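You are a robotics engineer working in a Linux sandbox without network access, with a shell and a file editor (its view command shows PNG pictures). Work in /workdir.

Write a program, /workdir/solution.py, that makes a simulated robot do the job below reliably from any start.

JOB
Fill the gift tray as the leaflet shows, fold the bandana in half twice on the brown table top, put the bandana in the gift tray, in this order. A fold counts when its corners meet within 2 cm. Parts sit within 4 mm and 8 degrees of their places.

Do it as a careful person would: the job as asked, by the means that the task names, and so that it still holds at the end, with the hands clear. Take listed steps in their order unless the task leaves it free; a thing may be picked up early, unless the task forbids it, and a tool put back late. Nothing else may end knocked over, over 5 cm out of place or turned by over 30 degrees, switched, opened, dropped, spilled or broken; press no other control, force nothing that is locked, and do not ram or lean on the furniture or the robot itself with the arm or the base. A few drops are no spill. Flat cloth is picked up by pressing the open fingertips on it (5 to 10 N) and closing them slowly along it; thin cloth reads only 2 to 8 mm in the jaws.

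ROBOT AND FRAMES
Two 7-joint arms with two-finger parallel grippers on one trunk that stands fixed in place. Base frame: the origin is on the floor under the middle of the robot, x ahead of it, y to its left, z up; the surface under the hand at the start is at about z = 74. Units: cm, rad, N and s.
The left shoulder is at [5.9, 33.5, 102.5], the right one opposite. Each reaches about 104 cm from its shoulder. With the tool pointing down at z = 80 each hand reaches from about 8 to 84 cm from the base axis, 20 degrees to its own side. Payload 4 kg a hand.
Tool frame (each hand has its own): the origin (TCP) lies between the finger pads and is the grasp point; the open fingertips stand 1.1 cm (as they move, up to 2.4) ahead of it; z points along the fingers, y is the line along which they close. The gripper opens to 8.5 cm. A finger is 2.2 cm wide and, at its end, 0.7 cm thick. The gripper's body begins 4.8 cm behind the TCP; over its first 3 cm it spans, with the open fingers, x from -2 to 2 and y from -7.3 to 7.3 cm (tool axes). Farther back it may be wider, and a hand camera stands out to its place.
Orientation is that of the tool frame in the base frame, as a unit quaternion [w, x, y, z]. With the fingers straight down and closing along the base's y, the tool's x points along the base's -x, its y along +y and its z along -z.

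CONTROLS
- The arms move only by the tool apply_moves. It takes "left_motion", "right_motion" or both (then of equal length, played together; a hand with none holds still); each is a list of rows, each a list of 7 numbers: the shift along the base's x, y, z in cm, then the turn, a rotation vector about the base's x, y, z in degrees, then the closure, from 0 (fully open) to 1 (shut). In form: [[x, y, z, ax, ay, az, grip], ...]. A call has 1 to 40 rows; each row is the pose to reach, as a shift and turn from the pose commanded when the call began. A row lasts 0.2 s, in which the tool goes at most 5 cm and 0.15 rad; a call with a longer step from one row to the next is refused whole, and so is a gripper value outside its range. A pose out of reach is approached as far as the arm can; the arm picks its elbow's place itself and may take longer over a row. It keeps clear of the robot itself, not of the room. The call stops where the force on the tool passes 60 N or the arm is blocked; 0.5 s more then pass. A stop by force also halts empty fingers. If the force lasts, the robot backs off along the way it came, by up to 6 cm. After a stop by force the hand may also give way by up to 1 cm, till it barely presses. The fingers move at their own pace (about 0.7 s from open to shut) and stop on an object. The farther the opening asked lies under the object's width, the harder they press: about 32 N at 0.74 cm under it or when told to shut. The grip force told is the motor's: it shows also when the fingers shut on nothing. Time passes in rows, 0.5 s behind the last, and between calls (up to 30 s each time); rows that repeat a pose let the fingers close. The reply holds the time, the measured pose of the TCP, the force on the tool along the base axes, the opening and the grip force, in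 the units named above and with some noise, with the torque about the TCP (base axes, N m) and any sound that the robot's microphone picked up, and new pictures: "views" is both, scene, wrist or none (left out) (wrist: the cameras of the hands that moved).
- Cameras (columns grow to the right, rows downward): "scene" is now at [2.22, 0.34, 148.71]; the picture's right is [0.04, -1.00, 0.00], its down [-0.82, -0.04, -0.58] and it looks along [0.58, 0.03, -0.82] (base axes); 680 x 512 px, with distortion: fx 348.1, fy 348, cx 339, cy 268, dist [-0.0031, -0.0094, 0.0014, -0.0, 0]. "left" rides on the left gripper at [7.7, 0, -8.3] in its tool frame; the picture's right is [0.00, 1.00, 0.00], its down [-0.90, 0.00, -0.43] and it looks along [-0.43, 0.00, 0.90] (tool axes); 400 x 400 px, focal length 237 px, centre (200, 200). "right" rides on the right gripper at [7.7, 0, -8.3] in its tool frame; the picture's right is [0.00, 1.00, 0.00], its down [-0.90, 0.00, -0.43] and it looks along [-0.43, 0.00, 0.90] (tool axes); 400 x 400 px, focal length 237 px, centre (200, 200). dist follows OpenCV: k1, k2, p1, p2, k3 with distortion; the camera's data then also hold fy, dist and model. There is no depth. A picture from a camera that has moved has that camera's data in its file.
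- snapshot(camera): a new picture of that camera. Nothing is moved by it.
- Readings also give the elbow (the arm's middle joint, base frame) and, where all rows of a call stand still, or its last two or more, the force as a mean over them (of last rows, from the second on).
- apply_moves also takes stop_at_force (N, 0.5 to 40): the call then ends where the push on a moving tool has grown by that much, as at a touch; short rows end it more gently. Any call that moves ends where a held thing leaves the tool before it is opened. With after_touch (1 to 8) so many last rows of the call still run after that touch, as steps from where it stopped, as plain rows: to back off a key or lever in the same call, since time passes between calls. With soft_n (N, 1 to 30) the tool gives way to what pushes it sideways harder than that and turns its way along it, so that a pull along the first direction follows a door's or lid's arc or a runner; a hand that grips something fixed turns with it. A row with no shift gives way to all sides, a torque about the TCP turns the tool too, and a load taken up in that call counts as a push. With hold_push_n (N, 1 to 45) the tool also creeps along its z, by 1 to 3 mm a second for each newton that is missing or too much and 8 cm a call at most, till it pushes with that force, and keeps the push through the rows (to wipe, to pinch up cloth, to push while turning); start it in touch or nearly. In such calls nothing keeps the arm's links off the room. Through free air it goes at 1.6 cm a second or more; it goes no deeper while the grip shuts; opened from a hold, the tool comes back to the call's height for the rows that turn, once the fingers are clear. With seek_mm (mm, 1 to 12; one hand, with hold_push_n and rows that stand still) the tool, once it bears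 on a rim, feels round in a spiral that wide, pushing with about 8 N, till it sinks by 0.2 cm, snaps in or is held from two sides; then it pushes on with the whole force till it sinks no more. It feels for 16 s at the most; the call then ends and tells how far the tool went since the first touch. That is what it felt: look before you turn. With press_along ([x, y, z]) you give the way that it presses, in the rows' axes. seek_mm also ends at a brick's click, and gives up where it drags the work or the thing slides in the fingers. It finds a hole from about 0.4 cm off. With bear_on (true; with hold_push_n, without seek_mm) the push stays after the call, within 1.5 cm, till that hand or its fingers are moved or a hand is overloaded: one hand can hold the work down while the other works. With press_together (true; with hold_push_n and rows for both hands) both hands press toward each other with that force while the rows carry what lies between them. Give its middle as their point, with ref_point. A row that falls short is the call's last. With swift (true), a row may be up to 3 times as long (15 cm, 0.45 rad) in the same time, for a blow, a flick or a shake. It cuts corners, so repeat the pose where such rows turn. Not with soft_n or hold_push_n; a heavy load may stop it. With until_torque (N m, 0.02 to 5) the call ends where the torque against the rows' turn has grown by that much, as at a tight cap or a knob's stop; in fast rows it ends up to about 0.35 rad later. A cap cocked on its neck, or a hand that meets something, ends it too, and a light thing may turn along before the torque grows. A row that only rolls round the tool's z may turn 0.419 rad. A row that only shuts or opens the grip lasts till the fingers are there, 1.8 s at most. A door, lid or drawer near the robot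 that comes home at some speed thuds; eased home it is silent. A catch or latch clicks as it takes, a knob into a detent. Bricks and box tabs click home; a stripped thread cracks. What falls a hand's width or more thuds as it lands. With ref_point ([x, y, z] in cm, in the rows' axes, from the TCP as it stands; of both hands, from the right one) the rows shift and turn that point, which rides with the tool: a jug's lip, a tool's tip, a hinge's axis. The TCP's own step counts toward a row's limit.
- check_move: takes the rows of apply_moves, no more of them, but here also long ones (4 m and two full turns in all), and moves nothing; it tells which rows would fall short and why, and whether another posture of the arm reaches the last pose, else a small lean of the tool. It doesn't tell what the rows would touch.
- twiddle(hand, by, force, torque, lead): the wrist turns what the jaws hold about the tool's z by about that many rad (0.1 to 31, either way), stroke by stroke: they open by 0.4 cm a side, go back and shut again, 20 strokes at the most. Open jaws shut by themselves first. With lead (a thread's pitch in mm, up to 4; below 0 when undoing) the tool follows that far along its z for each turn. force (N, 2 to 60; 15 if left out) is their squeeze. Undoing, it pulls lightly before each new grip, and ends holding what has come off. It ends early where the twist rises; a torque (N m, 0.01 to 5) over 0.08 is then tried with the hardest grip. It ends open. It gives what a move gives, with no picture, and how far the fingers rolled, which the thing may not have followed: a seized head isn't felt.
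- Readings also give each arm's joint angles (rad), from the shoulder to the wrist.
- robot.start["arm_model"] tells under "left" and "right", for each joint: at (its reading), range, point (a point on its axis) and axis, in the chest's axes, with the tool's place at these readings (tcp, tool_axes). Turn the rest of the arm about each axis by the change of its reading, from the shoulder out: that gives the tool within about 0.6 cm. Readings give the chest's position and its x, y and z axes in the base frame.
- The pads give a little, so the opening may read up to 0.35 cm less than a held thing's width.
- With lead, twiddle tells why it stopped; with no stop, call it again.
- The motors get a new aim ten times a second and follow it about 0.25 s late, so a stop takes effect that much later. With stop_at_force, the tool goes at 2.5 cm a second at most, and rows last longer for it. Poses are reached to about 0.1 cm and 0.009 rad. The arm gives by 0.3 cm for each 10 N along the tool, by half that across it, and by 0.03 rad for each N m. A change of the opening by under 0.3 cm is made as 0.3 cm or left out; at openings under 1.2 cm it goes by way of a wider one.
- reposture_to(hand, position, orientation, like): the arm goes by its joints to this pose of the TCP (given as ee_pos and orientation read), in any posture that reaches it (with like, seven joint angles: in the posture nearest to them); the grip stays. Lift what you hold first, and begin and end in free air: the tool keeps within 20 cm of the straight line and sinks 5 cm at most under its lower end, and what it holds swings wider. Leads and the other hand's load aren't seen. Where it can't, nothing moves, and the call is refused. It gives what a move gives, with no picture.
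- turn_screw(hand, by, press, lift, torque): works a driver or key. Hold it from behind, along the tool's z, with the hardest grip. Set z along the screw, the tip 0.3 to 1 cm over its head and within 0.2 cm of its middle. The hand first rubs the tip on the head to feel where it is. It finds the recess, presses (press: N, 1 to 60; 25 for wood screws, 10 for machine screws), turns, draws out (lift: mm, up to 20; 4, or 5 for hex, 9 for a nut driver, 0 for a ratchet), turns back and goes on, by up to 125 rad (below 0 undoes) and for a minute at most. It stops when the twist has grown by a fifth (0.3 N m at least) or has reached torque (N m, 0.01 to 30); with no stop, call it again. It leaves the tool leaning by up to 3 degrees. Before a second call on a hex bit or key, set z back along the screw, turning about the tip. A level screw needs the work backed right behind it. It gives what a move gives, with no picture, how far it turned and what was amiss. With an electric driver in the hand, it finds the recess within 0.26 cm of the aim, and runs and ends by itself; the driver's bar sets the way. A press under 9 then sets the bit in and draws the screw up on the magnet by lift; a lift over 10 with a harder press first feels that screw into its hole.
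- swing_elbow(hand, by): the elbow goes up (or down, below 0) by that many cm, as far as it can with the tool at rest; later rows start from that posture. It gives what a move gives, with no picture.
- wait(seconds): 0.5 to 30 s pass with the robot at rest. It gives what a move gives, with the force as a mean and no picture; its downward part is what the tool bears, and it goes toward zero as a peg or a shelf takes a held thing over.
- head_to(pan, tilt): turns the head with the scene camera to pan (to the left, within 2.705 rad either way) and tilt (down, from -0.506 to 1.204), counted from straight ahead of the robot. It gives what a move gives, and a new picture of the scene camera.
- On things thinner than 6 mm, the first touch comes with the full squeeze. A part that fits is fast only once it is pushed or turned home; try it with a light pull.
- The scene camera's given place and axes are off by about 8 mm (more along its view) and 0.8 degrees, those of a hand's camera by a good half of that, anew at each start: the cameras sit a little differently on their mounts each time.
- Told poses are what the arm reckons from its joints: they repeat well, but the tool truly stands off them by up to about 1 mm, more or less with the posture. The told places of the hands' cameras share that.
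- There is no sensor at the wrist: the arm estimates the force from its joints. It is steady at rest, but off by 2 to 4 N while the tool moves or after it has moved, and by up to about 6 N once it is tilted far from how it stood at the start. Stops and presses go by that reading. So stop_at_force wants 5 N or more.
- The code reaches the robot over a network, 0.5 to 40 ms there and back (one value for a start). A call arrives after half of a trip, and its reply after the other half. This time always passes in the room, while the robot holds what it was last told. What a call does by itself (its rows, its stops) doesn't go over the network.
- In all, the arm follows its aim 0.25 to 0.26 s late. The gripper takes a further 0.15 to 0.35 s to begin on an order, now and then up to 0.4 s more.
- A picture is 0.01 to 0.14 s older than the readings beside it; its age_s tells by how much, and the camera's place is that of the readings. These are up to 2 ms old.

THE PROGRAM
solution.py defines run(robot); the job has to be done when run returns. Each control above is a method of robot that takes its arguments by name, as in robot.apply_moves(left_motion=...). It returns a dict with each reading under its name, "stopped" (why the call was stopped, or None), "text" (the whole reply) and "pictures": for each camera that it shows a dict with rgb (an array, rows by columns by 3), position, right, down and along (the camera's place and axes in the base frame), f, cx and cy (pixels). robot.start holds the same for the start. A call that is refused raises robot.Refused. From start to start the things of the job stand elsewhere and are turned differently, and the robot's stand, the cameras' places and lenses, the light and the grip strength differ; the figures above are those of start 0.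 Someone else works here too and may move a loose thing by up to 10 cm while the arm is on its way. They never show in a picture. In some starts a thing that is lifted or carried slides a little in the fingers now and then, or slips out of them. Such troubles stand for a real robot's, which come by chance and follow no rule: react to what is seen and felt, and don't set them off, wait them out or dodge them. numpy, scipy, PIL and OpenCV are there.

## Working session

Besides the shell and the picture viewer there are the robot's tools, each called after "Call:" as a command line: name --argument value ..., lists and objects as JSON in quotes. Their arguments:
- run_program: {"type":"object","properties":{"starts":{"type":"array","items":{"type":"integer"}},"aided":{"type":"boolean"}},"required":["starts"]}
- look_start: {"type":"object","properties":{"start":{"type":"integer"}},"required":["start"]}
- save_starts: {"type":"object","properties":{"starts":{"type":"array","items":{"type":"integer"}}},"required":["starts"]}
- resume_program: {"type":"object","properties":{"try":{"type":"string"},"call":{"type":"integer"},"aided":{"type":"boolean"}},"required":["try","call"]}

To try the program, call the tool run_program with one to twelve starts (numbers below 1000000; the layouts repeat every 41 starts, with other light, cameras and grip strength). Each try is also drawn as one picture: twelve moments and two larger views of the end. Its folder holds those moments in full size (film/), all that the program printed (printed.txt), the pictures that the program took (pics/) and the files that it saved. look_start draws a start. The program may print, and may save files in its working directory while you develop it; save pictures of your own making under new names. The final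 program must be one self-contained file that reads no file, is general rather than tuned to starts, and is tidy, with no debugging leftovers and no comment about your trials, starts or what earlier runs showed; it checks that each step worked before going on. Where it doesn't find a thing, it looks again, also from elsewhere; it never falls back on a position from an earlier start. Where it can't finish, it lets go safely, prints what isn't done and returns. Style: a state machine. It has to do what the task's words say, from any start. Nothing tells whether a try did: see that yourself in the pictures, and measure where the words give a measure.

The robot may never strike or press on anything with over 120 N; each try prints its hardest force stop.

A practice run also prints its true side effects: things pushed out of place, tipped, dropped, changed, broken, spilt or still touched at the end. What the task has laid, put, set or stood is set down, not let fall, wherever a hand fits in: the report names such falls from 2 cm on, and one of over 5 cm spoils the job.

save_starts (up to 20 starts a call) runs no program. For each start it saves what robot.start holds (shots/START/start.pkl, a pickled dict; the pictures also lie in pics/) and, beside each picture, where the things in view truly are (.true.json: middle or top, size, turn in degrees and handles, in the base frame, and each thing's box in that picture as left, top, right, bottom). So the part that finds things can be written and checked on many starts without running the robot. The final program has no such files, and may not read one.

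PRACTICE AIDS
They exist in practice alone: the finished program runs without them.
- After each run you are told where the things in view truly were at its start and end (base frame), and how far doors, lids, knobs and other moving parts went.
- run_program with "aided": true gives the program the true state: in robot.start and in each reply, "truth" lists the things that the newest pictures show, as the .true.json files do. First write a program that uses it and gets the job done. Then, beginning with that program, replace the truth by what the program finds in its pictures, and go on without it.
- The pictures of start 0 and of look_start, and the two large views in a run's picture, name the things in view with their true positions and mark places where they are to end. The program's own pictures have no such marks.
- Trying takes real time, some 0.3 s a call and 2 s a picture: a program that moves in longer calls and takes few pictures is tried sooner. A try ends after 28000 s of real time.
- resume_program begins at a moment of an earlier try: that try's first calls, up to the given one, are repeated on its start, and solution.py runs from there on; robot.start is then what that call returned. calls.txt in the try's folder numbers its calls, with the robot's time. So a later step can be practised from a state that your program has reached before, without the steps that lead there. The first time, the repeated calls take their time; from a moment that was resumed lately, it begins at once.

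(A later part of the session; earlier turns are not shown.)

```bash
cd /workdir; cat src/e_scene.py; cat src/a_geom.py src/b_things.py
```

```text
# ---------------------------------------------------------------- knowing where things are

CRUISE = 89.                                        # the TCP's height on its way over the table
PARTS = ('divider', 'insert', 'yellow', 'green', 'blue', 'pink', 'pot', 'gold ring', 'silver ring')


def hand_points(opening):
    """Points on the fingers, and on the rest of the hand with its camera, in the tool frame."""
    fingers = []
    for back in (0, .6, 1.3, 2, 2.8, 3.6, 4.4, 5.2, 6, 7):
        thick, half = np.interp(back, (0, 3.6, 4.6, 6), (.75, 1.45, 2.6, 3.1)), np.interp(back, (3.2, 4.2), (1.1, 1.9))
        fingers += [(x * half, side * (opening / 2 + y * thick), tip_reach(opening) - back)
                    for x in (-1, 0, 1) for y in (0, .5, 1) for side in (-1, 1)]
    palm = list(itertools.product((-2, 0, 2), (-2, 0, 2), (-4.8,))) + list(itertools.product((-4, 0, 4), (-6.5, -3, 0, 3, 6.5), (-8,)))
    camera = list(itertools.product((5.8, 7.7, 9.7), (-1.8, 0, 1.8), (-7.5, -11)))
    wrist = [(7.5 * x, 5 * y, z) for x, y, _ in map(towards, range(0, 360, 30)) for z in (-13, -18, -24)]
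    return np.array(fingers), np.array(palm + camera + wrist, float)


def in_reach_of_view(spots):
    return (np.abs(spots[:, 0] - 70) < 45) & (np.abs(spots[:, 1] + 8) < 78)


class Scene:
    """Where the things are, and the looks and ways by which the hands find them."""

    def __init__(self, body):
        self.body, self.things = body, make_things()
        self.placed, self.hosts = {}, {}            # each thing's pose, and for a seated part what it sits in
        self.last_seen = {}
        self.tray, self.insert, self.leaflet = (self.things[name] for name in ('tray', 'insert', 'leaflet'))

    def others(self, *things):
        return {thing: pose for thing, pose in self.placed.items() if thing not in things}

    def put(self, thing, pose):
        """Notes a thing's new pose; what sits in it goes along."""
        if thing in self.placed:
            change = pose @ self.placed[thing].inv
            for rider in [rider for rider, host in self.hosts.items() if host is thing]:
                self.put(rider, change @ self.placed[rider])
        self.placed[thing] = pose

    def riders(self, thing):
        direct = [rider for rider, host in self.hosts.items() if host is thing]
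        return direct + [further for rider in direct for further in self.riders(rider)]

    def clearance(self, points, *ignored):
        """The least distance from the points to any thing but the ignored ones, up to 3 cm."""
        least, middle = 3., points.mean(0)
        extent = norm((points - middle)[:, :2], axis=1).max()
        for thing, pose in self.others(*ignored).items():
            if thing is self.leaflet or norm((pose.p - middle)[:2]) < extent + thing.radius + 5:
                least = min(least, thing.distance(points, pose).min())
        return least

    def floor(self, spots):
        """The height of what a thing would rest on at these places: the tray's floor or the table."""
        if self.tray not in self.placed:
            return TABLE
        local = self.placed[self.tray].inv(np.c_[spots[:, :2], np.zeros(len(spots))])
        return TABLE + TRAY_WALL * (np.abs(local[:, :2]) < np.divide(TRAY_SIZE, 2)).all(1)

    def on_table(self, points):
        """Whether the points lie over the stretch of table that the things first took up."""
        return all(cv2.pointPolygonTest(self.table, p, False) > 0 for p in points[:, :2].astype(float).tolist())

    def on_bare_table(self, points):
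        return self.on_table(points) and all(cv2.pointPolygonTest(self.cloth_outline, p, True) < -3 for p in points[:, :2].astype(float).tolist())

    # ---- ways

    def off_the_leaflet(self, stance):
        """The stance, drawn back from the leaflet far enough for the hand to turn there."""
        if self.leaflet not in self.placed:
            return stance
        pose = self.placed[self.leaflet]
        offset, back = stance.p - pose.p, level(pose.R[:, 2])
        near = offset @ back + 13 - .45 * (stance.p[2] - 8 - TABLE)
        return stance.but(by=-back * near) if near > 0 and abs(offset @ pose.R[:, 0]) < 36 else stance

    def way(self, start, goal, cruise=CRUISE):
        """Up, across and down from one stance to another."""
        low, high = (stance.but(z=max(stance.p[2], cruise)) for stance in (start, goal))
        way = [low, self.off_the_leaflet(low), self.off_the_leaflet(high).but(opening=goal.opening), high, goal]
        return [b for a, b in zip([start] + way, way) if norm(a.p - b.p) + abs(a.yaw - b.yaw) > .05] or [goal]

    def travel(self, hand, goal, cruise=CRUISE, rest=1):
        self.body.move(hand, *self.way(self.body.stance(hand), goal, cruise), rest=rest)

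    def park(self, *hands):
        """Takes hands out to their sides, clear of the things and of the head's view."""
        for hand in hands:
            p = vec(26, 68 if hand == 'left' else -68, 100)
            self.travel(hand, Stance(p, self.body.arms[hand].bearing(p) + 180, opening=self.body.asked[hand]), 96, rest=0)

    def look(self, point, height, yaw=None, hand='right'):
        """A picture from over a point, with the wrist turned as near to yaw (from the arm's bearing) as it can be."""
        arm, now = self.body.arms[hand], self.body.stance(hand)
        bearing, outward = arm.bearing(point), level(point - arm.shoulder)
        yaw = np.clip(now.yaw - bearing, 50, 310) if yaw is None else yaw
        for lean, spin in sorted(itertools.product((0, 10, 20, 30, 40, 50, -15), (0, 30, -30, 70, -70, 120, -120)),
                                 key=lambda choice: 2.5 * abs(choice[0]) + abs(choice[1])):
            stance = Stance(point, bearing + yaw + spin, outward * lean, now.opening)
            stance = stance.but(by=-stance.tool.R[:, 2] * height)
            if (ARM_SPAN[0] < arm.span(stance.tool) < ARM_SPAN[1]
                    and self.clearance(stance.tool(np.vstack(hand_points(now.opening)))) > 2
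                    and self.body.can_go(hand, self.way(now, stance))):
                self.travel(hand, stance)
                return self.body.view(hand)
        raise Trouble('there is no place to look from')

    # ---- finding

    def settle(self, views, thing, pose):
        """A resting thing's pose refined on the edges in the pictures, how many of them agree, and their share."""
        def refined(start):
            placed = {**self.placed, thing: start}
            agreeing, share = fit(views, placed, {thing: (start, ON_THE_TABLE)})[thing]
            return placed[thing], agreeing, share

        best = refined(pose)
        for _ in range(2):
            if not .3 < best[2] < .9:
                break
            shifts = [best[0].R @ towards(angle) * thing.grain / 2 for angle in range(0, 360, 90)]
            other = max((refined(best[0].shifted(at_height(shift, 0))) for shift in shifts), key=lambda result: result[1])
            if other[1] < 1.1 * best[1]:
                break
            best = other
        return best

    def find(self, thing, views, near=None, within=14., lying=False):
        """Searches the pictures for a thing, and keeps its pose if it shows well enough."""
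        finder, refuted = Finder(thing, views, self.others(thing)), []

        def allowed(spots):
            chosen = in_reach_of_view(spots) if near is None else norm((spots - near)[:, :2], axis=1) < within
            return np.all([chosen] + [norm((spots - spot)[:, :2], axis=1) > thing.radius for spot in refuted], 0)

        for _ in range(3):
            found = finder.search(allowed, self.floor if thing is not self.tray else lambda spots: TABLE, thing.rests if lying else None)
            if found is None:
                break
            _, coloured, pose = found
            flips = [pose, pose.turned((0, 0, 180))] if thing is self.insert else [pose]
            pose, agreeing, share = max((self.settle(views, thing, p) for p in flips), key=lambda result: result[1])
            print('  found', thing.name, round(found[0]), round(found[1], 2), agreeing, round(share, 2), pose.p, round(heading(pose.R[:, 0]), 1))  #D
            if coloured > .35 and share > (.78 if views[0].camera.calibrated and thing is not self.tray else .5) and agreeing >= 12:
                self.put(thing, pose)
                return True
            refuted.append(pose.p)
        return False

    def confirm(self, thing, view):
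        """Whether the picture shows a thing where it is thought to be; if so, its pose is refined."""
        pose, agreeing, share = self.settle([view], thing, self.placed[thing])
        print('  confirm', thing.name, agreeing, round(share, 2), pose.p - self.placed[thing].p)  #D
        if agreeing < 15 or share < (.55 if thing is self.tray else .68):
            return False
        self.put(thing, pose)
        return True

    def update(self, view, wanted=None):
        """Checks the wanted part and the loose ones in plain view; one that has been moved is sought, or else forgotten."""
        for thing in [self.things[name] for name in PARTS]:
            if thing in self.placed and thing not in self.hosts:
                points = self.placed[thing](thing.points)
                plain = norm(points.mean(0) - view.eye.p) < 32 and view.sees(points, self.others(thing)).mean() > .7
                if (plain or thing is wanted) and not self.confirm(thing, view):
                    self.last_seen[thing] = self.placed[thing].p
                    if not self.find(thing, [view], self.placed[thing].p):
                        print('! lost', thing.name)  #D
                        del self.placed[thing]

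    def locate(self, thing):
        """Looks for a thing from place after place: first where it was, then all over the table."""
        middle = (self.placed[self.leaflet].p + self.home) / 2
        near = self.last_seen.get(thing)
        places = [] if near is None else [(near, 17, None), (near, 24, 130)]
        places += [(middle + (dx, dy, 0), 26, yaw) for dx, dy, yaw in ((-16, 0, 100), (6, 8, 260), (-16, -22, 230), (-14, 22, 120))]
        views = []
        for point, height, yaw in places:
            views.append(self.look(at_height(point, TABLE), height, yaw))
            if self.find(thing, views[-2:], lying=near is not None):
                return
        raise Trouble(f'the {thing.name} is nowhere to be seen')

    def overview(self):
        """Finds the large things from the head, with both hands out of the way."""
        self.park(*HANDS)
        large = [self.things[name] for name in ('insert', 'divider', 'tray')]
        for pan, tilt in ((-.1, .95), (-.45, .85), (.25, 1.05)):
            self.body.robot.head_to(pan=pan, tilt=tilt)
            view = self.body.view('scene')
            if all([thing in self.placed or self.find(thing, [view]) for thing in large]):
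                leaflet = find_leaflet(view, self.placed)
                if leaflet:
                    self.placed[self.leaflet] = leaflet
                    return view
        raise Trouble('not found: ' + ', '.join(thing.name for thing in large + [self.leaflet] if thing not in self.placed))

    def calibrate(self, views, things):
        """Finds the error of a camera's mount from its pictures of large things."""
        camera, matches = views[0].camera, []
        rough = dict(self.placed)
        for view, thing in itertools.product(views, things):
            kept = self.placed[thing]
            if view.sees(kept(thing.points), {}).mean() > .75 and self.find(thing, [view], kept.p, 4):
                if self.placed[thing].R[:, 0] @ kept.R[:, 0] < 0 and thing is not self.insert:
                    self.placed[thing] = self.placed[thing].turned((0, 0, 180))
                if angle_between(self.placed[thing].R[:, 0], rough[thing].R[:, 0]) < 8:
                    matches.append(Match(view, thing, self.placed, 1))
                else:
                    self.placed[thing] = kept
        priors = {thing: (self.placed[thing], ON_THE_TABLE) for thing in things}
        for sigma in (40, 10, 3):
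            solve(matches, self.placed, priors, sigma, camera)
        camera.calibrated = True
        for thing in things:
            fit(views, self.placed, priors, camera, (3, 2))
            self.placed[thing] = self.settle(views, thing, self.placed[thing])[0]
        return fit(views, self.placed, priors, camera, (3, 2, 1.4, 1, 1))

    def survey(self):
        """Finds all things to a fraction of a millimetre, and the error of the right hand's camera with them."""
        overview = self.overview()
        middle, tray = self.placed[self.insert].p, self.placed[self.tray].p
        self.home = middle
        views = [self.look(tray, 27, 170), self.look(middle + (-3, -3, 0), 28, 80), self.look(middle, 14, 110),
                 self.look(middle, 14, 250), self.look(middle + (-3, 8, 0), 28, 280)]
        views[0].take_colours_from(self.placed[self.tray])
        result = self.calibrate(views, [self.insert, self.tray, self.things['divider']])
        print('mount', views[0].camera.mount, [(t.name, r) for t, r in result.items()])  #D
        if min(share for _, share in result.values()) < .55:
            raise Trouble('the pictures do not agree with one another')
        ribs = rib_signs(views, self.placed, self.tray)
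        print('ribs', ribs)  #D
        if ribs < 1:
            self.placed[self.tray] = self.placed[self.tray].turned((0, 0, 180))
        for name in ('green', 'blue', 'pink', 'yellow', 'pot', 'gold ring', 'silver ring'):
            self.find(self.things[name], views)
        known = [thing for thing in self.placed if thing is not self.leaflet]
        fit(views, self.placed, {thing: (self.placed[thing], ON_THE_TABLE) for thing in known}, views[0].camera, (2, 1.4, 1))
        print('mount', views[0].camera.mount)  #D
        self.map_table(overview)

    def map_table(self, overview):
        _, labels, blobs, _ = cv2.connectedComponentsWithStats(overview.cloth().astype(np.uint8))
        rows, columns = np.nonzero(labels == 1 + blobs[1:, cv2.CC_STAT_AREA].argmax())
        cloth = overview.ground(np.c_[columns, rows], TABLE)
        self.cloth_middle, far = cloth.mean(0), self.placed[self.leaflet].p[0]
        taken = np.vstack([cloth, (far, *self.cloth_middle[1:]), self.placed[self.leaflet].p]
                          + [pose(thing.points) for thing, pose in self.others(self.leaflet).items()])
        self.cloth_outline, self.table = (cv2.convexHull(points[:, :2].astype(np.float32)) for points in (cloth, taken))
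        grid = np.array(list(itertools.product(range(25, 90, 3), range(-80, 30, 3), [TABLE])))
        self.table_spots = np.array([spot for spot in grid if self.on_bare_table(spot[None])])
import functools
import heapq
import itertools

import cv2
import numpy as np
from scipy import ndimage
from scipy.spatial.transform import Rotation

# ---------------------------------------------------------------- geometry

UP = np.array([0., 0., 1.])
norm = np.linalg.norm


def vec(*values):
    return np.array(values, float)


def unit(v):
    return np.asarray(v, float) / max(norm(v), 1e-9)


def at_height(p, z):
    return vec(p[0], p[1], z)


def at_level(points, z):
    return np.c_[points[:, :2], np.full(len(points), z)]


def level(v):
    return unit(at_height(v, 0))


def heading(v):
    return np.degrees(np.arctan2(v[1], v[0]))


def towards(degrees):
    return vec(np.cos(np.radians(degrees)), np.sin(np.radians(degrees)), 0)


def turn(rotation_vector):
    """The rotation matrix of a rotation vector in degrees."""
    return cv2.Rodrigues(np.radians(np.asarray(rotation_vector, float)))[0]


def turn_of(matrix):
    return Rotation.from_matrix(matrix).as_rotvec(degrees=True)


def angle_between(a, b):
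    return np.degrees(np.arccos(np.clip(unit(a) @ unit(b), -1, 1)))


def nearest_turn(angle, reference, period=360):
    return angle + period * round((reference - angle) / period)


class Frame:
    """A rigid placement: frame(points) maps points out of it, a @ b chains two."""

    def __init__(self, p=(0, 0, 0), R=np.eye(3)):
        self.p, self.R = np.array(p, float), np.array(R, float)

    def __call__(self, points):
        return np.asarray(points, float) @ self.R.T + self.p

    def __matmul__(self, other):
        return Frame(self(other.p), self.R @ other.R)

    @property
    def inv(self):
        return Frame(-self.R.T @ self.p, self.R.T)

    def shifted(self, by):
        return Frame(self.p + by, self.R)

    def turned(self, rotation_vector):
        """Turned about its own origin, by a vector in the outer axes."""
        return Frame(self.p, turn(rotation_vector) @ self.R)


def frame(x=0., y=0., z=0., yaw=0.):
    return Frame((x, y, z), turn((0, 0, yaw)))


class Solid:
    """An upright box or cylinder in the frame of the thing that it belongs to."""

    def __init__(self, x, y, size, z0, z1, colour=None, bore=0.):
        self.round, self.bore = np.isscalar(size), bore
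        sx, sy = (size, size) if self.round else size
        self.mid, self.half = vec(x, y, (z0 + z1) / 2), vec(sx, sy, z1 - z0) / 2
        self.colour = colour

    def distance(self, points):
        """How far the points lie outside; below zero inside."""
        q = np.abs(points - self.mid)
        if self.round:
            q = np.stack([np.hypot(q[..., 0], q[..., 1]), q[..., 2]], -1) - self.half[1:]
        else:
            q = q - self.half
        return norm(np.maximum(q, 0), axis=-1) + np.minimum(q.max(-1), 0)

    def hides(self, points, eye, grow=0.):
        """Whether the solid lies between each point and the eye."""
        o, d, half = points - self.mid, eye - points, self.half + grow
        d = np.where(np.abs(d) < 1e-9, 1e-9, d)
        a, b = (-half - o) / d, (half - o) / d
        enter, leave = np.minimum(a, b).max(1), np.maximum(a, b).min(1)
        if self.round:
            dd, od = (d[:, :2] ** 2).sum(1), (o * d)[:, :2].sum(1)
            root = np.sqrt(np.maximum(od ** 2 - dd * ((o[:, :2] ** 2).sum(1) - half[0] ** 2), 0))
            enter, leave = np.maximum(enter, (-od - root) / dd), np.minimum(leave, (root - od) / dd)
        return np.minimum(leave, 1) > np.maximum(enter, 0)

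    def grown(self, by):
        size = 2 * (self.half[0] if self.round else self.half[:2]) + 2 * by
        return Solid(*self.mid[:2], size, self.mid[2] - 1.1 * self.half[2], self.mid[2] + 1.1 * self.half[2], self.colour, self.bore - 2 * by)

    def skin(self, step):
        """Points on the surface, and the outward area vector that each stands for."""
        def spread(half):
            n = max(2, int(round(2 * half / step)))
            return ((np.arange(n) + .5) / n * 2 - 1) * half, 2 * half / n
        rows = []
        for axis in [2] if self.round else range(3):
            i, j = (axis + 1) % 3, (axis + 2) % 3
            (us, du), (vs, dv) = spread(self.half[i]), spread(self.half[j])
            for u, v, side in itertools.product(us, vs, (-1, 1)):
                if not self.round or self.bore / 2 <= np.hypot(u, v) < self.half[0]:
                    rows.append(np.r_[np.roll([side * self.half[axis], u, v], axis), np.roll([side * du * dv, 0, 0], axis)])
        if self.round:
            (arcs, du), (zs, dv) = spread(np.pi * self.half[0]), spread(self.half[2])
            for arc, z in itertools.product(arcs, zs):
                out = towards(np.degrees(arc / self.half[0]))
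                rows.append(np.r_[out * self.half[0] + z * UP, out * du * dv])
        return np.array(rows)[:, :3] + self.mid, np.array(rows)[:, 3:]


def line(a, b, step=.3):
    """An edge as rows of point and direction."""
    a, b = vec(*a), vec(*b)
    n = int(np.clip(norm(b - a) / step, 2, 24))
    margin = min(.25 / norm(b - a), .3)
    return np.c_[a + np.linspace(margin, 1 - margin, n)[:, None] * (b - a), np.tile(unit(b - a), (n, 1))]


def circle(x, y, z, diameter):
    a = np.linspace(0, 2 * np.pi, int(8 + 8 * diameter), endpoint=False)
    c, s = np.cos(a), np.sin(a)
    return np.c_[x + c * diameter / 2, y + s * diameter / 2, 0 * a + z, -s, c, 0 * a]


def rectangle(x, y, z, size):
    corners = [(x + i * size[0] / 2, y + j * size[1] / 2, z) for i, j in ((-1, -1), (1, -1), (1, 1), (-1, 1))]
    return np.vstack([line(corners[k - 1], corners[k]) for k in range(4)])


def box_edges(size, z0, z1):
    posts = [line((i * size[0] / 2, j * size[1] / 2, z0), (i * size[0] / 2, j * size[1] / 2, z1))
             for i in (-1, 1) for j in (-1, 1)]
    return np.vstack([rectangle(0, 0, z0, size), rectangle(0, 0, z1, size)] + posts)


# ---------------------------------------------------------------- the things (cm)

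TABLE = 74.
TRAY_SIZE, TRAY_HEIGHT, TRAY_WALL = (21.8, 28.4), 3., .4
SLOT_Y, INSERT_Y, BED_Y = 6.93, 10.86, -3.9       # the divider, the insert and the bandana in the tray
INSERT_TOP, POCKET_DEPTH, WELL_DEPTH = 3.8, 1.6, 1.6
POCKET_X = {'yellow': -8.2, 'green': -5.1, 'blue': -2., 'pink': 1.1}
WELL_X, PEG_X, PEG_TOP, RING_HEIGHT = 4.75, 8.39, 6.6, 1.5
CLOTH_SIDE = 33.


class Thing:
    """A rigid thing: its shape and its looks.

    solids are its body, looks the coloured shapes by which it is found, edges the lines by which it is
    measured, spins the turns about its upright axis that leave it as it was, and rests the ways it may lie
    other than upright."""

    def __init__(self, name, solids, edges, spins=(0,), looks=None, grain=.45, rests=()):
        self.name, self.solids, self.edges, self.spins = name, solids, np.vstack(edges), spins
        self.looks, self.grain, self.rests = looks or solids, grain, [Frame(), *rests]
        self.radius = norm(solids[0].mid[:2]) + norm(solids[0].half[:2])
        self.points = np.vstack([solid.skin(.7)[0] for solid in solids] + [self.edges[::2, :3]])

    def distance(self, points, pose):
        local = pose.inv(points)
        return np.min([solid.distance(local) for solid in self.solids], 0)


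def lying(rotation_vector, height):
    return Frame(height * UP, turn(rotation_vector))


def make_things():
    """Each thing stands on the origin of its own frame."""
    (width, length), any_spin = TRAY_SIZE, range(0, 360, 15)
    walls = [Solid(side * (width - TRAY_WALL) / 2, 0, (TRAY_WALL, length), 0, TRAY_HEIGHT) for side in (-1, 1)]
    walls += [Solid(0, side * (length - TRAY_WALL) / 2, (width, TRAY_WALL), 0, TRAY_HEIGHT) for side in (-1, 1)]
    ribs = [(i * 10.25, SLOT_Y + j * .85) for i in (-1, 1) for j in (-1, 1)]
    things = [
        Thing('tray', walls + [Solid(0, 0, TRAY_SIZE, 0, TRAY_WALL)] + [Solid(x, y, (.5, .4), 0, TRAY_HEIGHT) for x, y in ribs],
              [box_edges((21.86, 28.4), 0, TRAY_HEIGHT)],
              looks=[Solid(0, 0, TRAY_SIZE, 0, TRAY_HEIGHT, 'pale')], grain=2.),
        Thing('divider', [Solid(0, 0, (20.9, 1.2), 0, 3.6, 'gold')], [box_edges((20.9, 1.22), 0, 3.56)], (0, 180), grain=.8,
              rests=[lying((90, 0, 0), .6)]),
        Thing('insert', [Solid(0, 0, (20, 5.6), 0, INSERT_TOP, 'red'), Solid(PEG_X, 0, 1.5, INSERT_TOP, PEG_TOP, 'red')],
              [box_edges((20, 5.56), 0, INSERT_TOP), circle(WELL_X, 0, INSERT_TOP, 3.3), circle(PEG_X, 0, PEG_TOP, 1.5)]
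              + [rectangle(x, 0, INSERT_TOP, (2.48, 1.67)) for x in POCKET_X.values()]
              + [circle(x, -1.85, INSERT_TOP, 1.2) for x in POCKET_X.values()], grain=1.),
        Thing('pot', [Solid(0, 0, 3.2, 0, 3.3)], [circle(0, 0, 0, 3.15), circle(0, 0, 3.2, 3.22)], any_spin,
              looks=[Solid(0, 0, 3.2, 2.2, 3.2, 'pale')], rests=[lying((90, 0, 0), 1.6)]),
        Thing('leaflet', [Solid(0, 0, (42, .4), 0, 29.7)], [line((-21, 0, 0), (21, 0, 0))])]
    for colour in POCKET_X:
        body, cap = Solid(0, 0, (2.4, 1.6), 0, 3.5, {'yellow': 'gold', 'pink': 'red'}.get(colour, colour)), Solid(0, 0, 1.3, 3.5, 5, 'gold')
        things.append(Thing(colour, [body, cap], [box_edges((2.37, 1.53), 0, 3.43), circle(0, 0, 4.93, 1.3)], (0, 180),
                            rests=[lying((90, 0, 0), .8), lying((0, 90, 0), 1.2)]))
    for name, looks in (('gold ring', Solid(0, 0, 2.6, .4, RING_HEIGHT, 'gold', 1.5)), ('silver ring', Solid(0, 0, 2.7, 1.4, 1.45, 'pale', 1.8))):
        things.append(Thing(name, [Solid(0, 0, 2.6, 0, RING_HEIGHT)], [circle(0, 0, 1.46, 2.61), circle(0, 0, 1.46, 1.93)],
                            any_spin, looks=[looks], grain=.3, rests=[lying((90, 0, 0), 1.3)]))
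    return {thing.name: thing for thing in things}
```

```bash
cd /workdir; cat src/f_parts.py; cat dev/e_parts.py; cat dev/build.sh dev/ed.py dev/snaps.py dev/state.py
```

```text
# ---------------------------------------------------------------- handling the parts

PAD_DEPTH = .9                                      # a part is held this far behind the fingertips
EASY_REACH = 68.                                    # from the shoulder, with the fingers straight down
SLACK, RELEASE = 1.6, 1.1                           # how much wider than a part the fingers open to take and to leave it


class Seat:
    """Where a part belongs: its host, its pose there, how deep it goes in and how far above the floor it is let go."""

    def __init__(self, host, pose, depth, early=0.):
        self.host, self.pose, self.depth, self.early = host, pose, depth, early


SEATS = {
    'divider': Seat('tray', frame(0, SLOT_Y, TRAY_WALL), TRAY_HEIGHT - TRAY_WALL),
    'insert': Seat('tray', frame(0, INSERT_Y, TRAY_WALL), TRAY_HEIGHT - TRAY_WALL, early=1.1),   # no finger fits beside it
    **{name: Seat('insert', frame(x, 0, INSERT_TOP - POCKET_DEPTH), POCKET_DEPTH) for name, x in POCKET_X.items()},
    'pot': Seat('insert', frame(WELL_X, 0, INSERT_TOP - WELL_DEPTH), WELL_DEPTH),
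    'gold ring': Seat('insert', frame(PEG_X, 0, INSERT_TOP), PEG_TOP - INSERT_TOP),
    'silver ring': Seat('insert', frame(PEG_X, 0, INSERT_TOP + RING_HEIGHT), PEG_TOP - INSERT_TOP - RING_HEIGHT)}



def lead_in(name, attempt):
    """The poses by which a part passes the rim of its seat, from where its foot is level with that rim."""
    if name == 'divider':
        # One end, then the other, sweeps across its slot as it sinks; the first end is kept against its wall.
        end, poses = vec(-10.45, 0, 0), []
        for t in np.linspace(0, 1, 37):
            poses.append(Frame((.2, .22 * np.sin(6 * np.pi * t), .25 - .7 * t), turn((0, -3, 0))))
        for t in np.linspace(0, 1, 37):
            poses.append(Frame((-.2 - .2 * t, 0, -.45 - .1 * t), turn((0, 2.2 * (t - 1), .7 * np.sin(6 * np.pi * t)))))
        return [Frame(end) @ pose @ Frame(-end) for pose in poses]
    if name == 'insert':
        # Its outer edge dips in first and is laid against the wall, which leaves the other one clear of the ribs.
        edge = vec(0, 2.8, 0)
        return [Frame(edge + (0, y, z), turn((roll, 0, 0))) @ Frame(-edge)
                for y, z, roll in ((-.15, 1, -6), (-.15, -.3, -6), (.35, -.35, -6), (.45, -.8, 0))]
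    aside = towards(135 * attempt) * min(.04 * attempt, .16)
    return [Frame(aside + z * UP) for z in (.4, -.5)]


# Where a part may be gripped: the point between the pads, the line they close along, the width, and a cost.
ALONG, ACROSS = vec(1, 0, 0), vec(0, 1, 0)
GRIPS = {
    'divider': [((x, 0, z), ACROSS, 1.2, cost + z - 1.9) for x, cost in ((-2.2, 0), (-4.5, 1), (2.5, 2.5), (5, 3.5)) for z in (1.9, 2.6)],
    'insert': [((x, 0, z), side * ACROSS, 5.6, abs(x) / 3 + 3.65 - z) for x in (0, 2, -2, 4, -4) for z in (3.65, 2.5) for side in (1, -1)],
    **dict.fromkeys(POCKET_X, [((0, 0, 2.85), ACROSS, 1.6, 0), ((0, 0, 3.15), ACROSS, 1.6, .5),
                               ((0, 0, 2), ACROSS, 1.6, 1), ((0, 0, 2.4), ALONG, 2.4, 1.5)]),
    'pot': [((0, 0, 2.75), ACROSS, 3.2, 0), ((0, 0, 3.05), ACROSS, 3.2, .7), ((0, 0, 1.9), ACROSS, 3.2, 1)],
    **dict.fromkeys(('gold ring', 'silver ring'), [((0, 0, 1.15), ACROSS, 2.6, 0), ((0, 0, 1.45), ACROSS, 2.6, .8),
                                                   ((0, 0, 1.7), ACROSS, 2.6, 2)])}


AS_TAKEN, SLID = ((.2, .06, .04), (.4, .5, .5)), ((.04, .06, .5), (.4, 2, .5))   # how a part may sit in the fingers


class Plan:
    """How a part is taken and where it goes: the tool in the part's frame at either end, and the spin of the part."""

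    def __init__(self, thing, width, hold, taking, spin, goal):
        self.thing, self.width, self.hold, self.taking, self.spin, self.goal = thing, width, hold, taking, spin, goal
        self.final = False                          # whether the goal is the part's seat
        self.squeeze = 0 if thing.name == 'divider' else width - .35    # the others are held gently: the insert would crush
        self.opening = min(width + SLACK + angle_between(hold.R[:, 1], taking.R[:, 1]) / 25, WIDE_OPEN)


class Planner:
    """Chooses how the right hand grips a thing so that it can both take it and leave it."""

    def __init__(self, body, scene):
        self.body, self.scene, self.arm = body, scene, body.arms['right']

    def strain(self, tool):
        """How awkward a tool pose is for the arm."""
        lean, span = angle_between(tool.R[:, 2], -UP), max(self.arm.span(tool), self.arm.span(tool.shifted(7 * UP)))
        if lean > 52 or span > ARM_SPAN[1] or self.arm.span(tool) < ARM_SPAN[0]:
            return np.inf
        twist = (heading(-tool.R[:, 0]) - self.arm.bearing(tool.p)) % 360 - 180
        return (lean / 18) ** 2 + (twist / 140) ** 4 + max(span - 68, 0) / 3

    def crowding(self, thing, pose, tool, openings):
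        """How near the hand comes to the table and to other things as it goes in and out."""
        fingers, rest = (np.vstack(group) for group in zip(*map(hand_points, openings)))
        points = tool(np.vstack([fingers, rest]))
        swept = np.vstack([points, points + 2 * UP, points + 4.5 * UP, points - 2.5 * tool.R[:, 2], points - 5 * tool.R[:, 2]])
        room = min(self.scene.clearance(swept, thing), thing.distance(tool(rest), pose).min())
        return np.inf if min(room, points[:, 2].min() - TABLE) < .12 else .25 / room

    def holds(self, thing):
        """The ways to hold a thing: cost, the tool in the thing's frame, and the width between the pads."""
        upright = self.scene.placed[thing].R[2, 2] > .8
        for (point, closing, width, cost), back in itertools.product(GRIPS[thing.name], (0,) if upright else (0, .5, 1)):
            for angle in (0, 10, -10, 20, -20, 30, -30, 45, -45, 60, -60, 90, -90, 120, -120, 135, -135, 180):
                fingers = turn(closing * angle) @ -UP
                axes = np.c_[np.cross(closing, fingers), closing, fingers]
                yield cost + back, Frame(point + fingers * (PAD_DEPTH - back - tip_reach(width)), axes), width
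        if thing.name == 'insert':
            # At the end of the arm's reach the fingers lean across it: one lies on its upper edge, the other's tip on its side.
            for x, side, skew in itertools.product((0, 3, -3), (1, -1), (10, -10, 18, -18)):
                axes = turn((skew, 0, 0)) @ frame(yaw=90 - 90 * side).R @ FINGERS_DOWN
                down = PAD_DEPTH + 5.6 * np.sin(np.radians(abs(skew)))
                tips = vec(x, -2.8 * np.sign(skew), INSERT_TOP - down)
                width = 5.6 * np.cos(np.radians(skew)) + down * np.sin(np.radians(abs(skew)))
                yield 2 + abs(x) / 3, Frame(tips + axes @ (0, side * np.sign(skew) * width / 2, -tip_reach(width)), axes), width

    def takings(self, thing, hold, width):
        """The tool poses that lead to a hold, with their costs: the narrow divider squares itself to leaning fingers."""
        pivot = Frame((0, 0, tip_reach(width) - PAD_DEPTH))
        return [(hold @ pivot.turned((skew, 0, 0)) @ pivot.inv, 2 * bool(skew) + abs(skew) / 8)
                for skew in ((0, 12, -12, 22, -22, 32, -32) if thing.name == 'divider' else (0,))]

    def devise(self, thing, goals):
        """The easiest plan that takes a part to one of the goals (pose, cost); None if there is none."""
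        pose, queue, order = self.scene.placed[thing], [], itertools.count()
        for cost, hold, width in self.holds(thing):
            picks = sorted(((c + self.strain(pose @ frame(yaw=spin) @ taking), spin, taking) for spin in thing.spins
                            for taking, c in self.takings(thing, hold, width)), key=lambda entry: entry[0])
            if picks[0][0] < np.inf:
                places = sorted(((c + 1.5 * self.strain(goal @ hold), goal) for goal, c in goals), key=lambda entry: entry[0])
                heapq.heappush(queue, (cost + picks[0][0] + places[0][0], next(order), (cost, hold, width, picks, places)))
        tried = 0
        while queue and queue[0][0] < np.inf and tried < 60:
            total, _, entry = heapq.heappop(queue)
            if isinstance(entry, Plan):
                tried += 1
                if self.body.can_go('right', self.way_of(entry)):
                    print('  plan', thing.name, round(total, 1), entry.hold.p, 'lean', *[s.lean for s in self.stances(entry)], 'yaw', *[round(s.yaw) for s in self.stances(entry)])  #D
                    return entry
                continue
            cost, hold, width, picks, places = entry
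            places = [(c + self.crowding(thing, goal, goal @ hold, (width, width + RELEASE)), goal) for c, goal in places[:16] if c < np.inf]
            for c, spin, taking in picks[:16] if min(c for c, _ in places) < np.inf else []:
                plans = [(d, Plan(thing, width, hold, taking, spin, goal)) for d, goal in places if c + d < np.inf]
                if plans:
                    c += self.crowding(thing, pose, pose @ frame(yaw=spin) @ taking, (width, plans[0][1].opening))
                for d, plan in plans:
                    take, leave = self.stances(plan)
                    heapq.heappush(queue, (cost + c + d + abs(take.yaw - leave.yaw) / 400, next(order), plan))
        return None

    def stances(self, plan):
        taken = self.scene.placed[plan.thing] @ frame(yaw=plan.spin)
        return self.arm.stance(taken @ plan.taking, plan.opening), self.arm.stance(plan.goal @ plan.hold, plan.squeeze)

    def way_of(self, plan):
        take, leave = self.stances(plan)
        before = take.but(by=-7 * take.tool.R[:, 2])
        return self.scene.way(self.body.stance('right'), before) + [take] + self.scene.way(take, leave)

    def seat_goals(self, thing):
        seat = SEATS[thing.name]
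        pose = (self.scene.placed[self.scene.things[seat.host]] @ seat.pose).shifted(seat.early * UP)
        return [(pose @ frame(yaw=spin), 0) for spin in thing.spins]

    def free_goals(self, thing, rest=Frame()):
        """Free places in easy reach, on the table or in the tray, where a part may stand to be gripped anew."""
        scene, goals = self.scene, []
        spots = np.vstack([scene.table_spots, scene.placed[scene.tray]((0, BED_Y, 0))])
        for spot, z in zip(spots, scene.floor(spots)):
            cost = (norm((spot - self.arm.shoulder)[:2]) - 52) ** 2 / 80
            for yaw in range(0, 360, 30) if cost < 3 and scene.clearance(at_height(spot, TABLE + 2)[None], thing) > 2.9 else ():
                pose = frame(spot[0], spot[1], z, yaw) @ rest
                points = pose(thing.points[::3])
                room = scene.clearance(at_level(points, TABLE + 2.5), thing)
                if room > 1.5 and scene.on_bare_table(points):
                    goals.append((pose, cost + 6 / room))
        return sorted(goals, key=lambda goal: goal[1])[:72]


class Handler(Planner):
    """Picks and places rigid things with the right hand."""

    def __init__(self, body, scene):
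        super().__init__(body, scene)
        self.plan = self.grip = None                # grip: the held part in the tool frame

    def take(self, plan):
        """Looks at the part once more from close by, and grips and lifts it. False if it has to be planned anew."""
        body, scene, thing = self.body, self.scene, plan.thing
        take, expected = self.stances(plan)[0], scene.placed[thing]
        scene.travel('right', take.but(by=-7 * take.tool.R[:, 2]))
        scene.update(body.view('right'), thing)
        pose = scene.placed.get(thing)
        if pose is None or norm(pose.p - expected.p) > .7 or norm(turn_of(pose.R @ expected.R.T)) > 8:
            return False
        pose = pose @ frame(yaw=plan.spin)
        take = Stance.of(pose @ plan.taking, take.yaw, take.opening)
        body.move('right', take.but(by=-4 * take.tool.R[:, 2]))
        body.go({'right': [take]}, step=.5, rest=1, stop_at_force=7)
        tool = body.tool('right')
        if norm(tool.p - take.p) < .45:
            body.grip('right', plan.squeeze)
        print('  take', tool.p - take.p, 'width', body.width('right'), body.reading['right_grasp_force'])  #D
        if not body.holds('right') or abs(body.width('right') - plan.width + .1) > .35:
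            self.let_go(plan.opening, -take.tool.R[:, 2])
            return False
        squared = tool @ plan.taking.inv @ plan.hold
        self.plan, self.grip = plan, Frame(squared.inv(pose.p) * (1, 0, 1) + plan.hold.inv.p * ACROSS, plan.hold.R.T)
        del scene.placed[thing]
        body.move('right', body.stance('right').but(by=1.5 * UP), step=.75)
        return True

    def let_go(self, opening, away=UP):
        self.body.grip('right', opening)
        self.grip, stance = None, self.body.stance('right')
        self.body.move('right', stance.but(by=2.5 * away), stance.but(by=7 * away), step=2, rest=1)

    def inspect(self, view):
        """Measures how the part sits in the fingers: as it was, or slid down or swung about the pads since."""
        thing, tool, pose = self.plan.thing, view.tool, view.tool @ self.grip
        if not self.body.holds('right'):
            raise Trouble(f'the {thing.name} has slipped from the fingers')
        axes = np.c_[np.cross(tool.R[:, 1], UP), tool.R[:, 1], UP]

        def fitted(start, play):
            placed = {**self.scene.placed, thing: start}
            shifts, turns = play[0], np.multiply(play[1], (1, .05 if thing.name == 'divider' else 1, 1))
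            return (*fit([view], placed, {thing: (start, freedom(shifts, turns, axes))})[thing], placed[thing])

        best = fitted(pose, AS_TAKEN)
        if best[1] < .7 or norm(best[2].p - pose.p) > .2:
            pads = tool @ Frame((0, 0, tip_reach(self.plan.width) - PAD_DEPTH))
            starts = [((pads @ Frame(R=turn((0, swing, 0))) @ pads.inv @ pose).shifted(-drop * UP), abs(swing) + 10 * drop)
                      for swing in (0, 7, -7, 16, -16, 28, -28) for drop in (0, .45, .9)]
            fits = [(fitted(start, SLID), change) for start, change in starts]
            slid = max(fits, key=lambda entry: entry[0][0] * (1 - entry[1] / 150))[0]
            print('  slid?', best[:2], slid[:2])  #D
            best = slid if slid[0] > .9 * best[0] else best
        grip = self.grip  #D
        if best[1] > .55:
            self.grip = tool.inv @ best[2]
        print('  held', best[0], round(best[1], 2), self.grip.p - grip.p, turn_of(self.grip.R @ grip.R.T))  #D

    def measure(self, host):
        """Fits the held part and its host in the same picture, so that the camera's errors drop out."""
        scene, view = self.scene, self.body.view('right')
        self.inspect(view)
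        placed = {**scene.placed, self.plan.thing: view.tool @ self.grip}
        agreeing, share = fit([view], placed, {host: (placed[host], freedom((.3, .3, .05), (.1, .1, 2)))})[host]
        print('  host', agreeing, round(share, 2), placed[host].p - scene.placed[host].p, turn_of(placed[host].R @ scene.placed[host].R.T))  #D
        if agreeing >= 20 and share > .65:
            scene.put(host, placed[host])
        return share > .5

    def stance_for(self, pose):
        """The stance that has the held part at this pose."""
        return Stance.of(pose @ self.grip.inv, self.arm.stance(self.plan.goal @ self.plan.hold, 0).yaw, self.plan.squeeze)

    def touch_down(self, pose, force=6):
        """Lowers the held part on a pose until it bears. Tells how far above that pose it then is."""
        goal = self.stance_for(pose)
        self.body.go({'right': [goal.but(by=-.5 * UP)]}, step=.25, stop_at_force=force)
        return self.body.tool('right').p[2] - goal.p[2]

    def felt(self, short):
        """Takes note that the held part hangs lower than was thought."""
        self.grip = self.grip.shifted(self.body.tool('right').R.T @ (-short * UP))

    def can_leave(self, goal):
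        tool, width = goal @ self.grip.inv, self.plan.width
        return self.strain(tool) + self.crowding(self.plan.thing, goal, tool, (width, width + RELEASE)) < np.inf

    def set_down(self):
        """Stands the held part on a free place."""
        scene, plan, thing = self.scene, self.plan, self.plan.thing
        self.body.move('right', self.body.stance('right').but(z=CRUISE), rest=1)
        self.inspect(self.body.view('right'))
        goals = sorted(self.free_goals(thing), key=lambda goal: goal[1] + self.strain(goal[0] @ self.grip.inv))
        for plan.goal in [plan.goal] * (not plan.final) + [goal for goal, _ in goals]:
            above = self.stance_for(plan.goal.shifted(2.5 * UP))
            if self.can_leave(plan.goal) and self.body.can_go('right', scene.way(self.body.stance('right'), above)):
                scene.travel('right', above)
                short = self.touch_down(plan.goal)
                print('! set down', thing.name, plan.goal.p, round(short, 2))  #D
                scene.placed[thing] = plan.goal
                return self.let_go(min(plan.width + SLACK, WIDE_OPEN))
        raise Trouble(f'there is no place to set the {thing.name} down')

    def level_divider(self, spin):
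        """Presses the divider on the tray's end wall, which swings it level in the fingers and tells how low it hangs."""
        wall = self.scene.placed[self.scene.tray] @ frame(0, (TRAY_SIZE[1] - TRAY_WALL) / 2, TRAY_HEIGHT) @ spin
        self.grip = Frame(self.grip.p, self.plan.hold.R.T)
        self.scene.travel('right', self.stance_for(wall.shifted(4 * UP)))
        short = self.touch_down(wall.shifted(-.5 * UP), 9) - .5
        print('  level', round(short, 2))  #D
        self.felt(short + .05)

    def seat(self):
        """Carries the held part to its seat and sets it in. False if it is still held, and needs another grip."""
        body, scene, plan = self.body, self.scene, self.plan
        thing, seat = plan.thing, SEATS[plan.thing.name]
        host = scene.things[seat.host]
        spin, small = Frame(R=(scene.placed[host] @ seat.pose).R.T @ plan.goal.R), host is scene.insert

        def from_rim(pose):
            return (scene.placed[host] @ seat.pose).shifted(seat.depth * UP) @ spin @ pose

        for attempt in range(7 if small else 3):
            if thing.name == 'divider':
                if not attempt:
                    scene.travel('right', self.stance_for(from_rim(frame(z=10))))
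                    self.measure(host)
                self.level_divider(spin)
            if not (attempt and small):
                scene.travel('right', self.stance_for(from_rim(frame(z=4 if small else 10))))
                if not self.measure(host):
                    raise Trouble(f'the {host.name} is not where it was')
            body.move('right', self.stance_for(from_rim(frame(z=1.5 if small else 2.5))), step=2, rest=1)
            if small:
                self.measure(host)
            if not self.can_leave(from_rim(frame(z=seat.early - seat.depth))):
                print('! cannot leave', thing.name)  #D
                return False
            way = [self.stance_for(from_rim(pose)) for pose in lead_in(thing.name, attempt)]
            aside = (way[-1].p - self.stance_for(from_rim(Frame())).p) * (1, 1, 0)
            bottom = from_rim(frame(z=seat.early - seat.depth)).shifted(aside)
            if body.go({'right': way[:1]}, step=.4, rest=1, stop_at_force=6) or \
                    body.go({'right': way[1:]}, step=.15, stop_at_force=6 if small else 14):
                short = body.tool('right').p[2] - self.stance_for(bottom).p[2]
            else:
                short = self.touch_down(bottom.shifted(.5 * bool(seat.early) * UP)) + .5 * bool(seat.early)
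                if .3 < short < .8:
                    short = self.touch_down(bottom.shifted(.5 * UP), 9) + .5
            print('  seat', thing.name, round(short, 2), body.reading['right_force'])  #D
            if short < .7:
                if not small:
                    scene.put(host, scene.placed[host].shifted(.7 * aside))
                scene.placed[thing], scene.hosts[thing] = scene.placed[host] @ seat.pose @ spin, host
                self.let_go(plan.width + RELEASE)
                return True
            print('! rim', thing.name, attempt, round(short, 2))  #D
            if small and short > seat.depth - .1:
                self.felt(short - seat.depth + .05)
            body.move('right', self.stance_for(from_rim(frame(z=1.5 if small else 4))), step=1)
        return False

    # ---- the tray

    def tray_shift(self):
        """The shortest free shift of the tray that brings all its places into easy reach; None if they are."""
        scene, pose = self.scene, self.scene.placed[self.scene.tray]
        places = pose([(POCKET_X['yellow'], INSERT_Y, 0), (PEG_X, INSERT_Y, 0)])
        outline = pose(scene.tray.edges[:, :3])

        def excess(shift):
            return norm((places + shift - self.arm.shoulder)[:, :2], axis=1).max() - EASY_REACH

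        shifts = [length * towards(angle) for length in range(1, 17) for angle in range(100, 261, 10)]
        for shift in sorted(shifts, key=lambda s: norm(s) + 4 * max(excess(s), 0)) if excess(0) > 1.5 else ():
            if min(scene.clearance(outline + t * shift, scene.tray) for t in (.25, .5, .75, 1)) > min(2.5, scene.clearance(outline, scene.tray) - .1):
                return shift
        return None

    def slide_tray(self, shift):
        """Takes the tray by a wall and slides it over the table."""
        body, scene, pose = self.body, self.scene, self.scene.placed[self.scene.tray]
        half, options = (np.array(TRAY_SIZE) - TRAY_WALL) / 2, []
        grips = [((side * half[0], y), 90) for side in (-1, 1) for y in (-10, -5, 0)]
        grips += [((x, side * half[1]), 0) for side in (-1, 1) for x in (-6, 0, 6)]
        for (point, yaw), flip in itertools.product(grips, (0, 180)):
            tool = pose @ Frame((*point, 1.3 + tip_reach(0)), frame(yaw=yaw + flip).R @ FINGERS_DOWN)
            lever = abs(np.cross(tool.p - pose.p, unit(shift))[2])
            cost = self.strain(tool) + self.strain(tool.shifted(shift)) + self.crowding(scene.tray, pose, tool, (2.4,)) + lever / 4
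            options.append((cost, self.arm.stance(tool, 2.4)))
        for cost, stance in sorted(options, key=lambda option: option[0]):
            before = stance.but(by=7 * UP)
            if cost < np.inf and body.can_go('right', scene.way(body.stance('right'), before) + [stance, stance.but(by=shift)]):
                scene.travel('right', before)
                if not scene.confirm(scene.tray, body.view('right')):
                    raise Trouble('the tray is not where it was')
                body.move('right', stance.but(by=3 * UP))
                if not body.go({'right': [stance]}, step=.5, stop_at_force=7):
                    body.grip('right', 0)
                    body.go({'right': [stance.but(by=shift, opening=0)]}, step=.8, rest=1)
                    scene.put(scene.tray, scene.placed[scene.tray].shifted((body.tool('right').p - stance.p) * (1, 1, 0)))
                self.let_go(2.4)
                return
        raise Trouble('the tray cannot be gripped')
def exp(robot):
    body=Body(robot); scene=Scene(body); H=Handler(body,scene)
    scene.survey()
    shift=H.tray_shift()
    if shift is not None:
        print('! shift',shift); H.slide_tray(shift); scene.confirm(scene.tray,scene.look(scene.placed[scene.tray].p,24))
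    for name in PARTS:
        thing=scene.things[name]
        for k in range(7):
          try:
            if thing not in scene.placed: scene.locate(thing)
            t0=time.time(); plan=H.devise(thing,H.seat_goals(thing))
            if plan: plan.final=True
            else: plan=H.devise(thing,H.free_goals(thing))
            print('  devise',round(time.time()-t0,1))
            if plan is None: print('! no plan',name); return
            if not H.take(plan): continue
            if plan.final and H.seat(): break
            H.set_down()
          except Trouble as e:
            print('!',str(e)[:150])
            if H.grip is None or body.holds('right'): return
            scene.last_seen[thing]=body.tool('right').p; H.grip=None; body.grip('right',8.5)
        else: print('! no take',name); return
        view=body.view('right'); host=scene.hosts[thing]; scene.confirm(host,view); seat=SEATS[name]
        if not scene.confirm(thing,view): print('! not seated',name); return
        print('  sits',name,((scene.placed[host]@seat.pose).inv@scene.placed[thing]).p)
    scene.park('right')
cd /workdir; cat src/*.py dev/wrap.py "$@" > solution.py; python3 -m py_compile solution.py
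def sub(f,*pairs):
    f='/workdir/'+f; s=open(f).read()
    for a,b in zip(pairs[::2],pairs[1::2]):
        assert s.count(a)==1,(f,s.count(a),a)
        s=s.replace(a,b)
    open(f,'w').write(s)
def between(f,a,b,new):
    f='/workdir/'+f; s=open(f).read(); assert s.count(a)==1,(s.count(a),a); i=s.index(a); j=s.index(b,i+1) if b else len(s)
    open(f,'w').write(s[:i]+new+s[j:])
import sys,os; sys.path.insert(0,'/workdir/dev')
from replay import *
run=sys.argv[1]; L=load(run); cols=int(sys.argv[2]); sc=float(sys.argv[3]); ims=[]
a,b=(int(x) for x in sys.argv[4].split(':')) if len(sys.argv)>4 else (0,9999)
for i,(n,k,r) in enumerate(L):
    if n=='snapshot' and a<=i<b:
        for p in r['pictures'].values():
            im=cv2.resize(p['rgb'][:,:,::-1],(int(400*sc),int(400*sc)),interpolation=cv2.INTER_AREA if sc<1 else cv2.INTER_CUBIC); cv2.putText(im,str(i),(5,15),0,.5,(255,255,255),1); ims.append(im)
while len(ims)%cols: ims.append(ims[0]*0)
cv2.imwrite('/workdir/tmp/m.png',np.vstack([np.hstack(ims[i:i+cols]) for i in range(0,len(ims),cols)]))
import sys; sys.path.insert(0,'/workdir/dev')
from ov import *
for run in sys.argv[1:]:
    R,body,scene=surveyed(run); T={}
    for n,k,r in R.L:
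        for t in r.get('truth',[]):
            if 'top' not in t: T[t['name']]=t
    st=dict(cams={n:(c.mount,c.calibrated,c.brown) for n,c in body.cameras.items()},leaflet=(scene.placed[scene.leaflet].p,scene.placed[scene.leaflet].R),truth=T,table=scene.table,cloth=scene.cloth_outline)
    pickle.dump(st,open('/workdir/tmp/state_%s.pkl'%run.split('start')[1],'wb')); print(run,T['gift tray'],T['bandana']['own_corners'])
```

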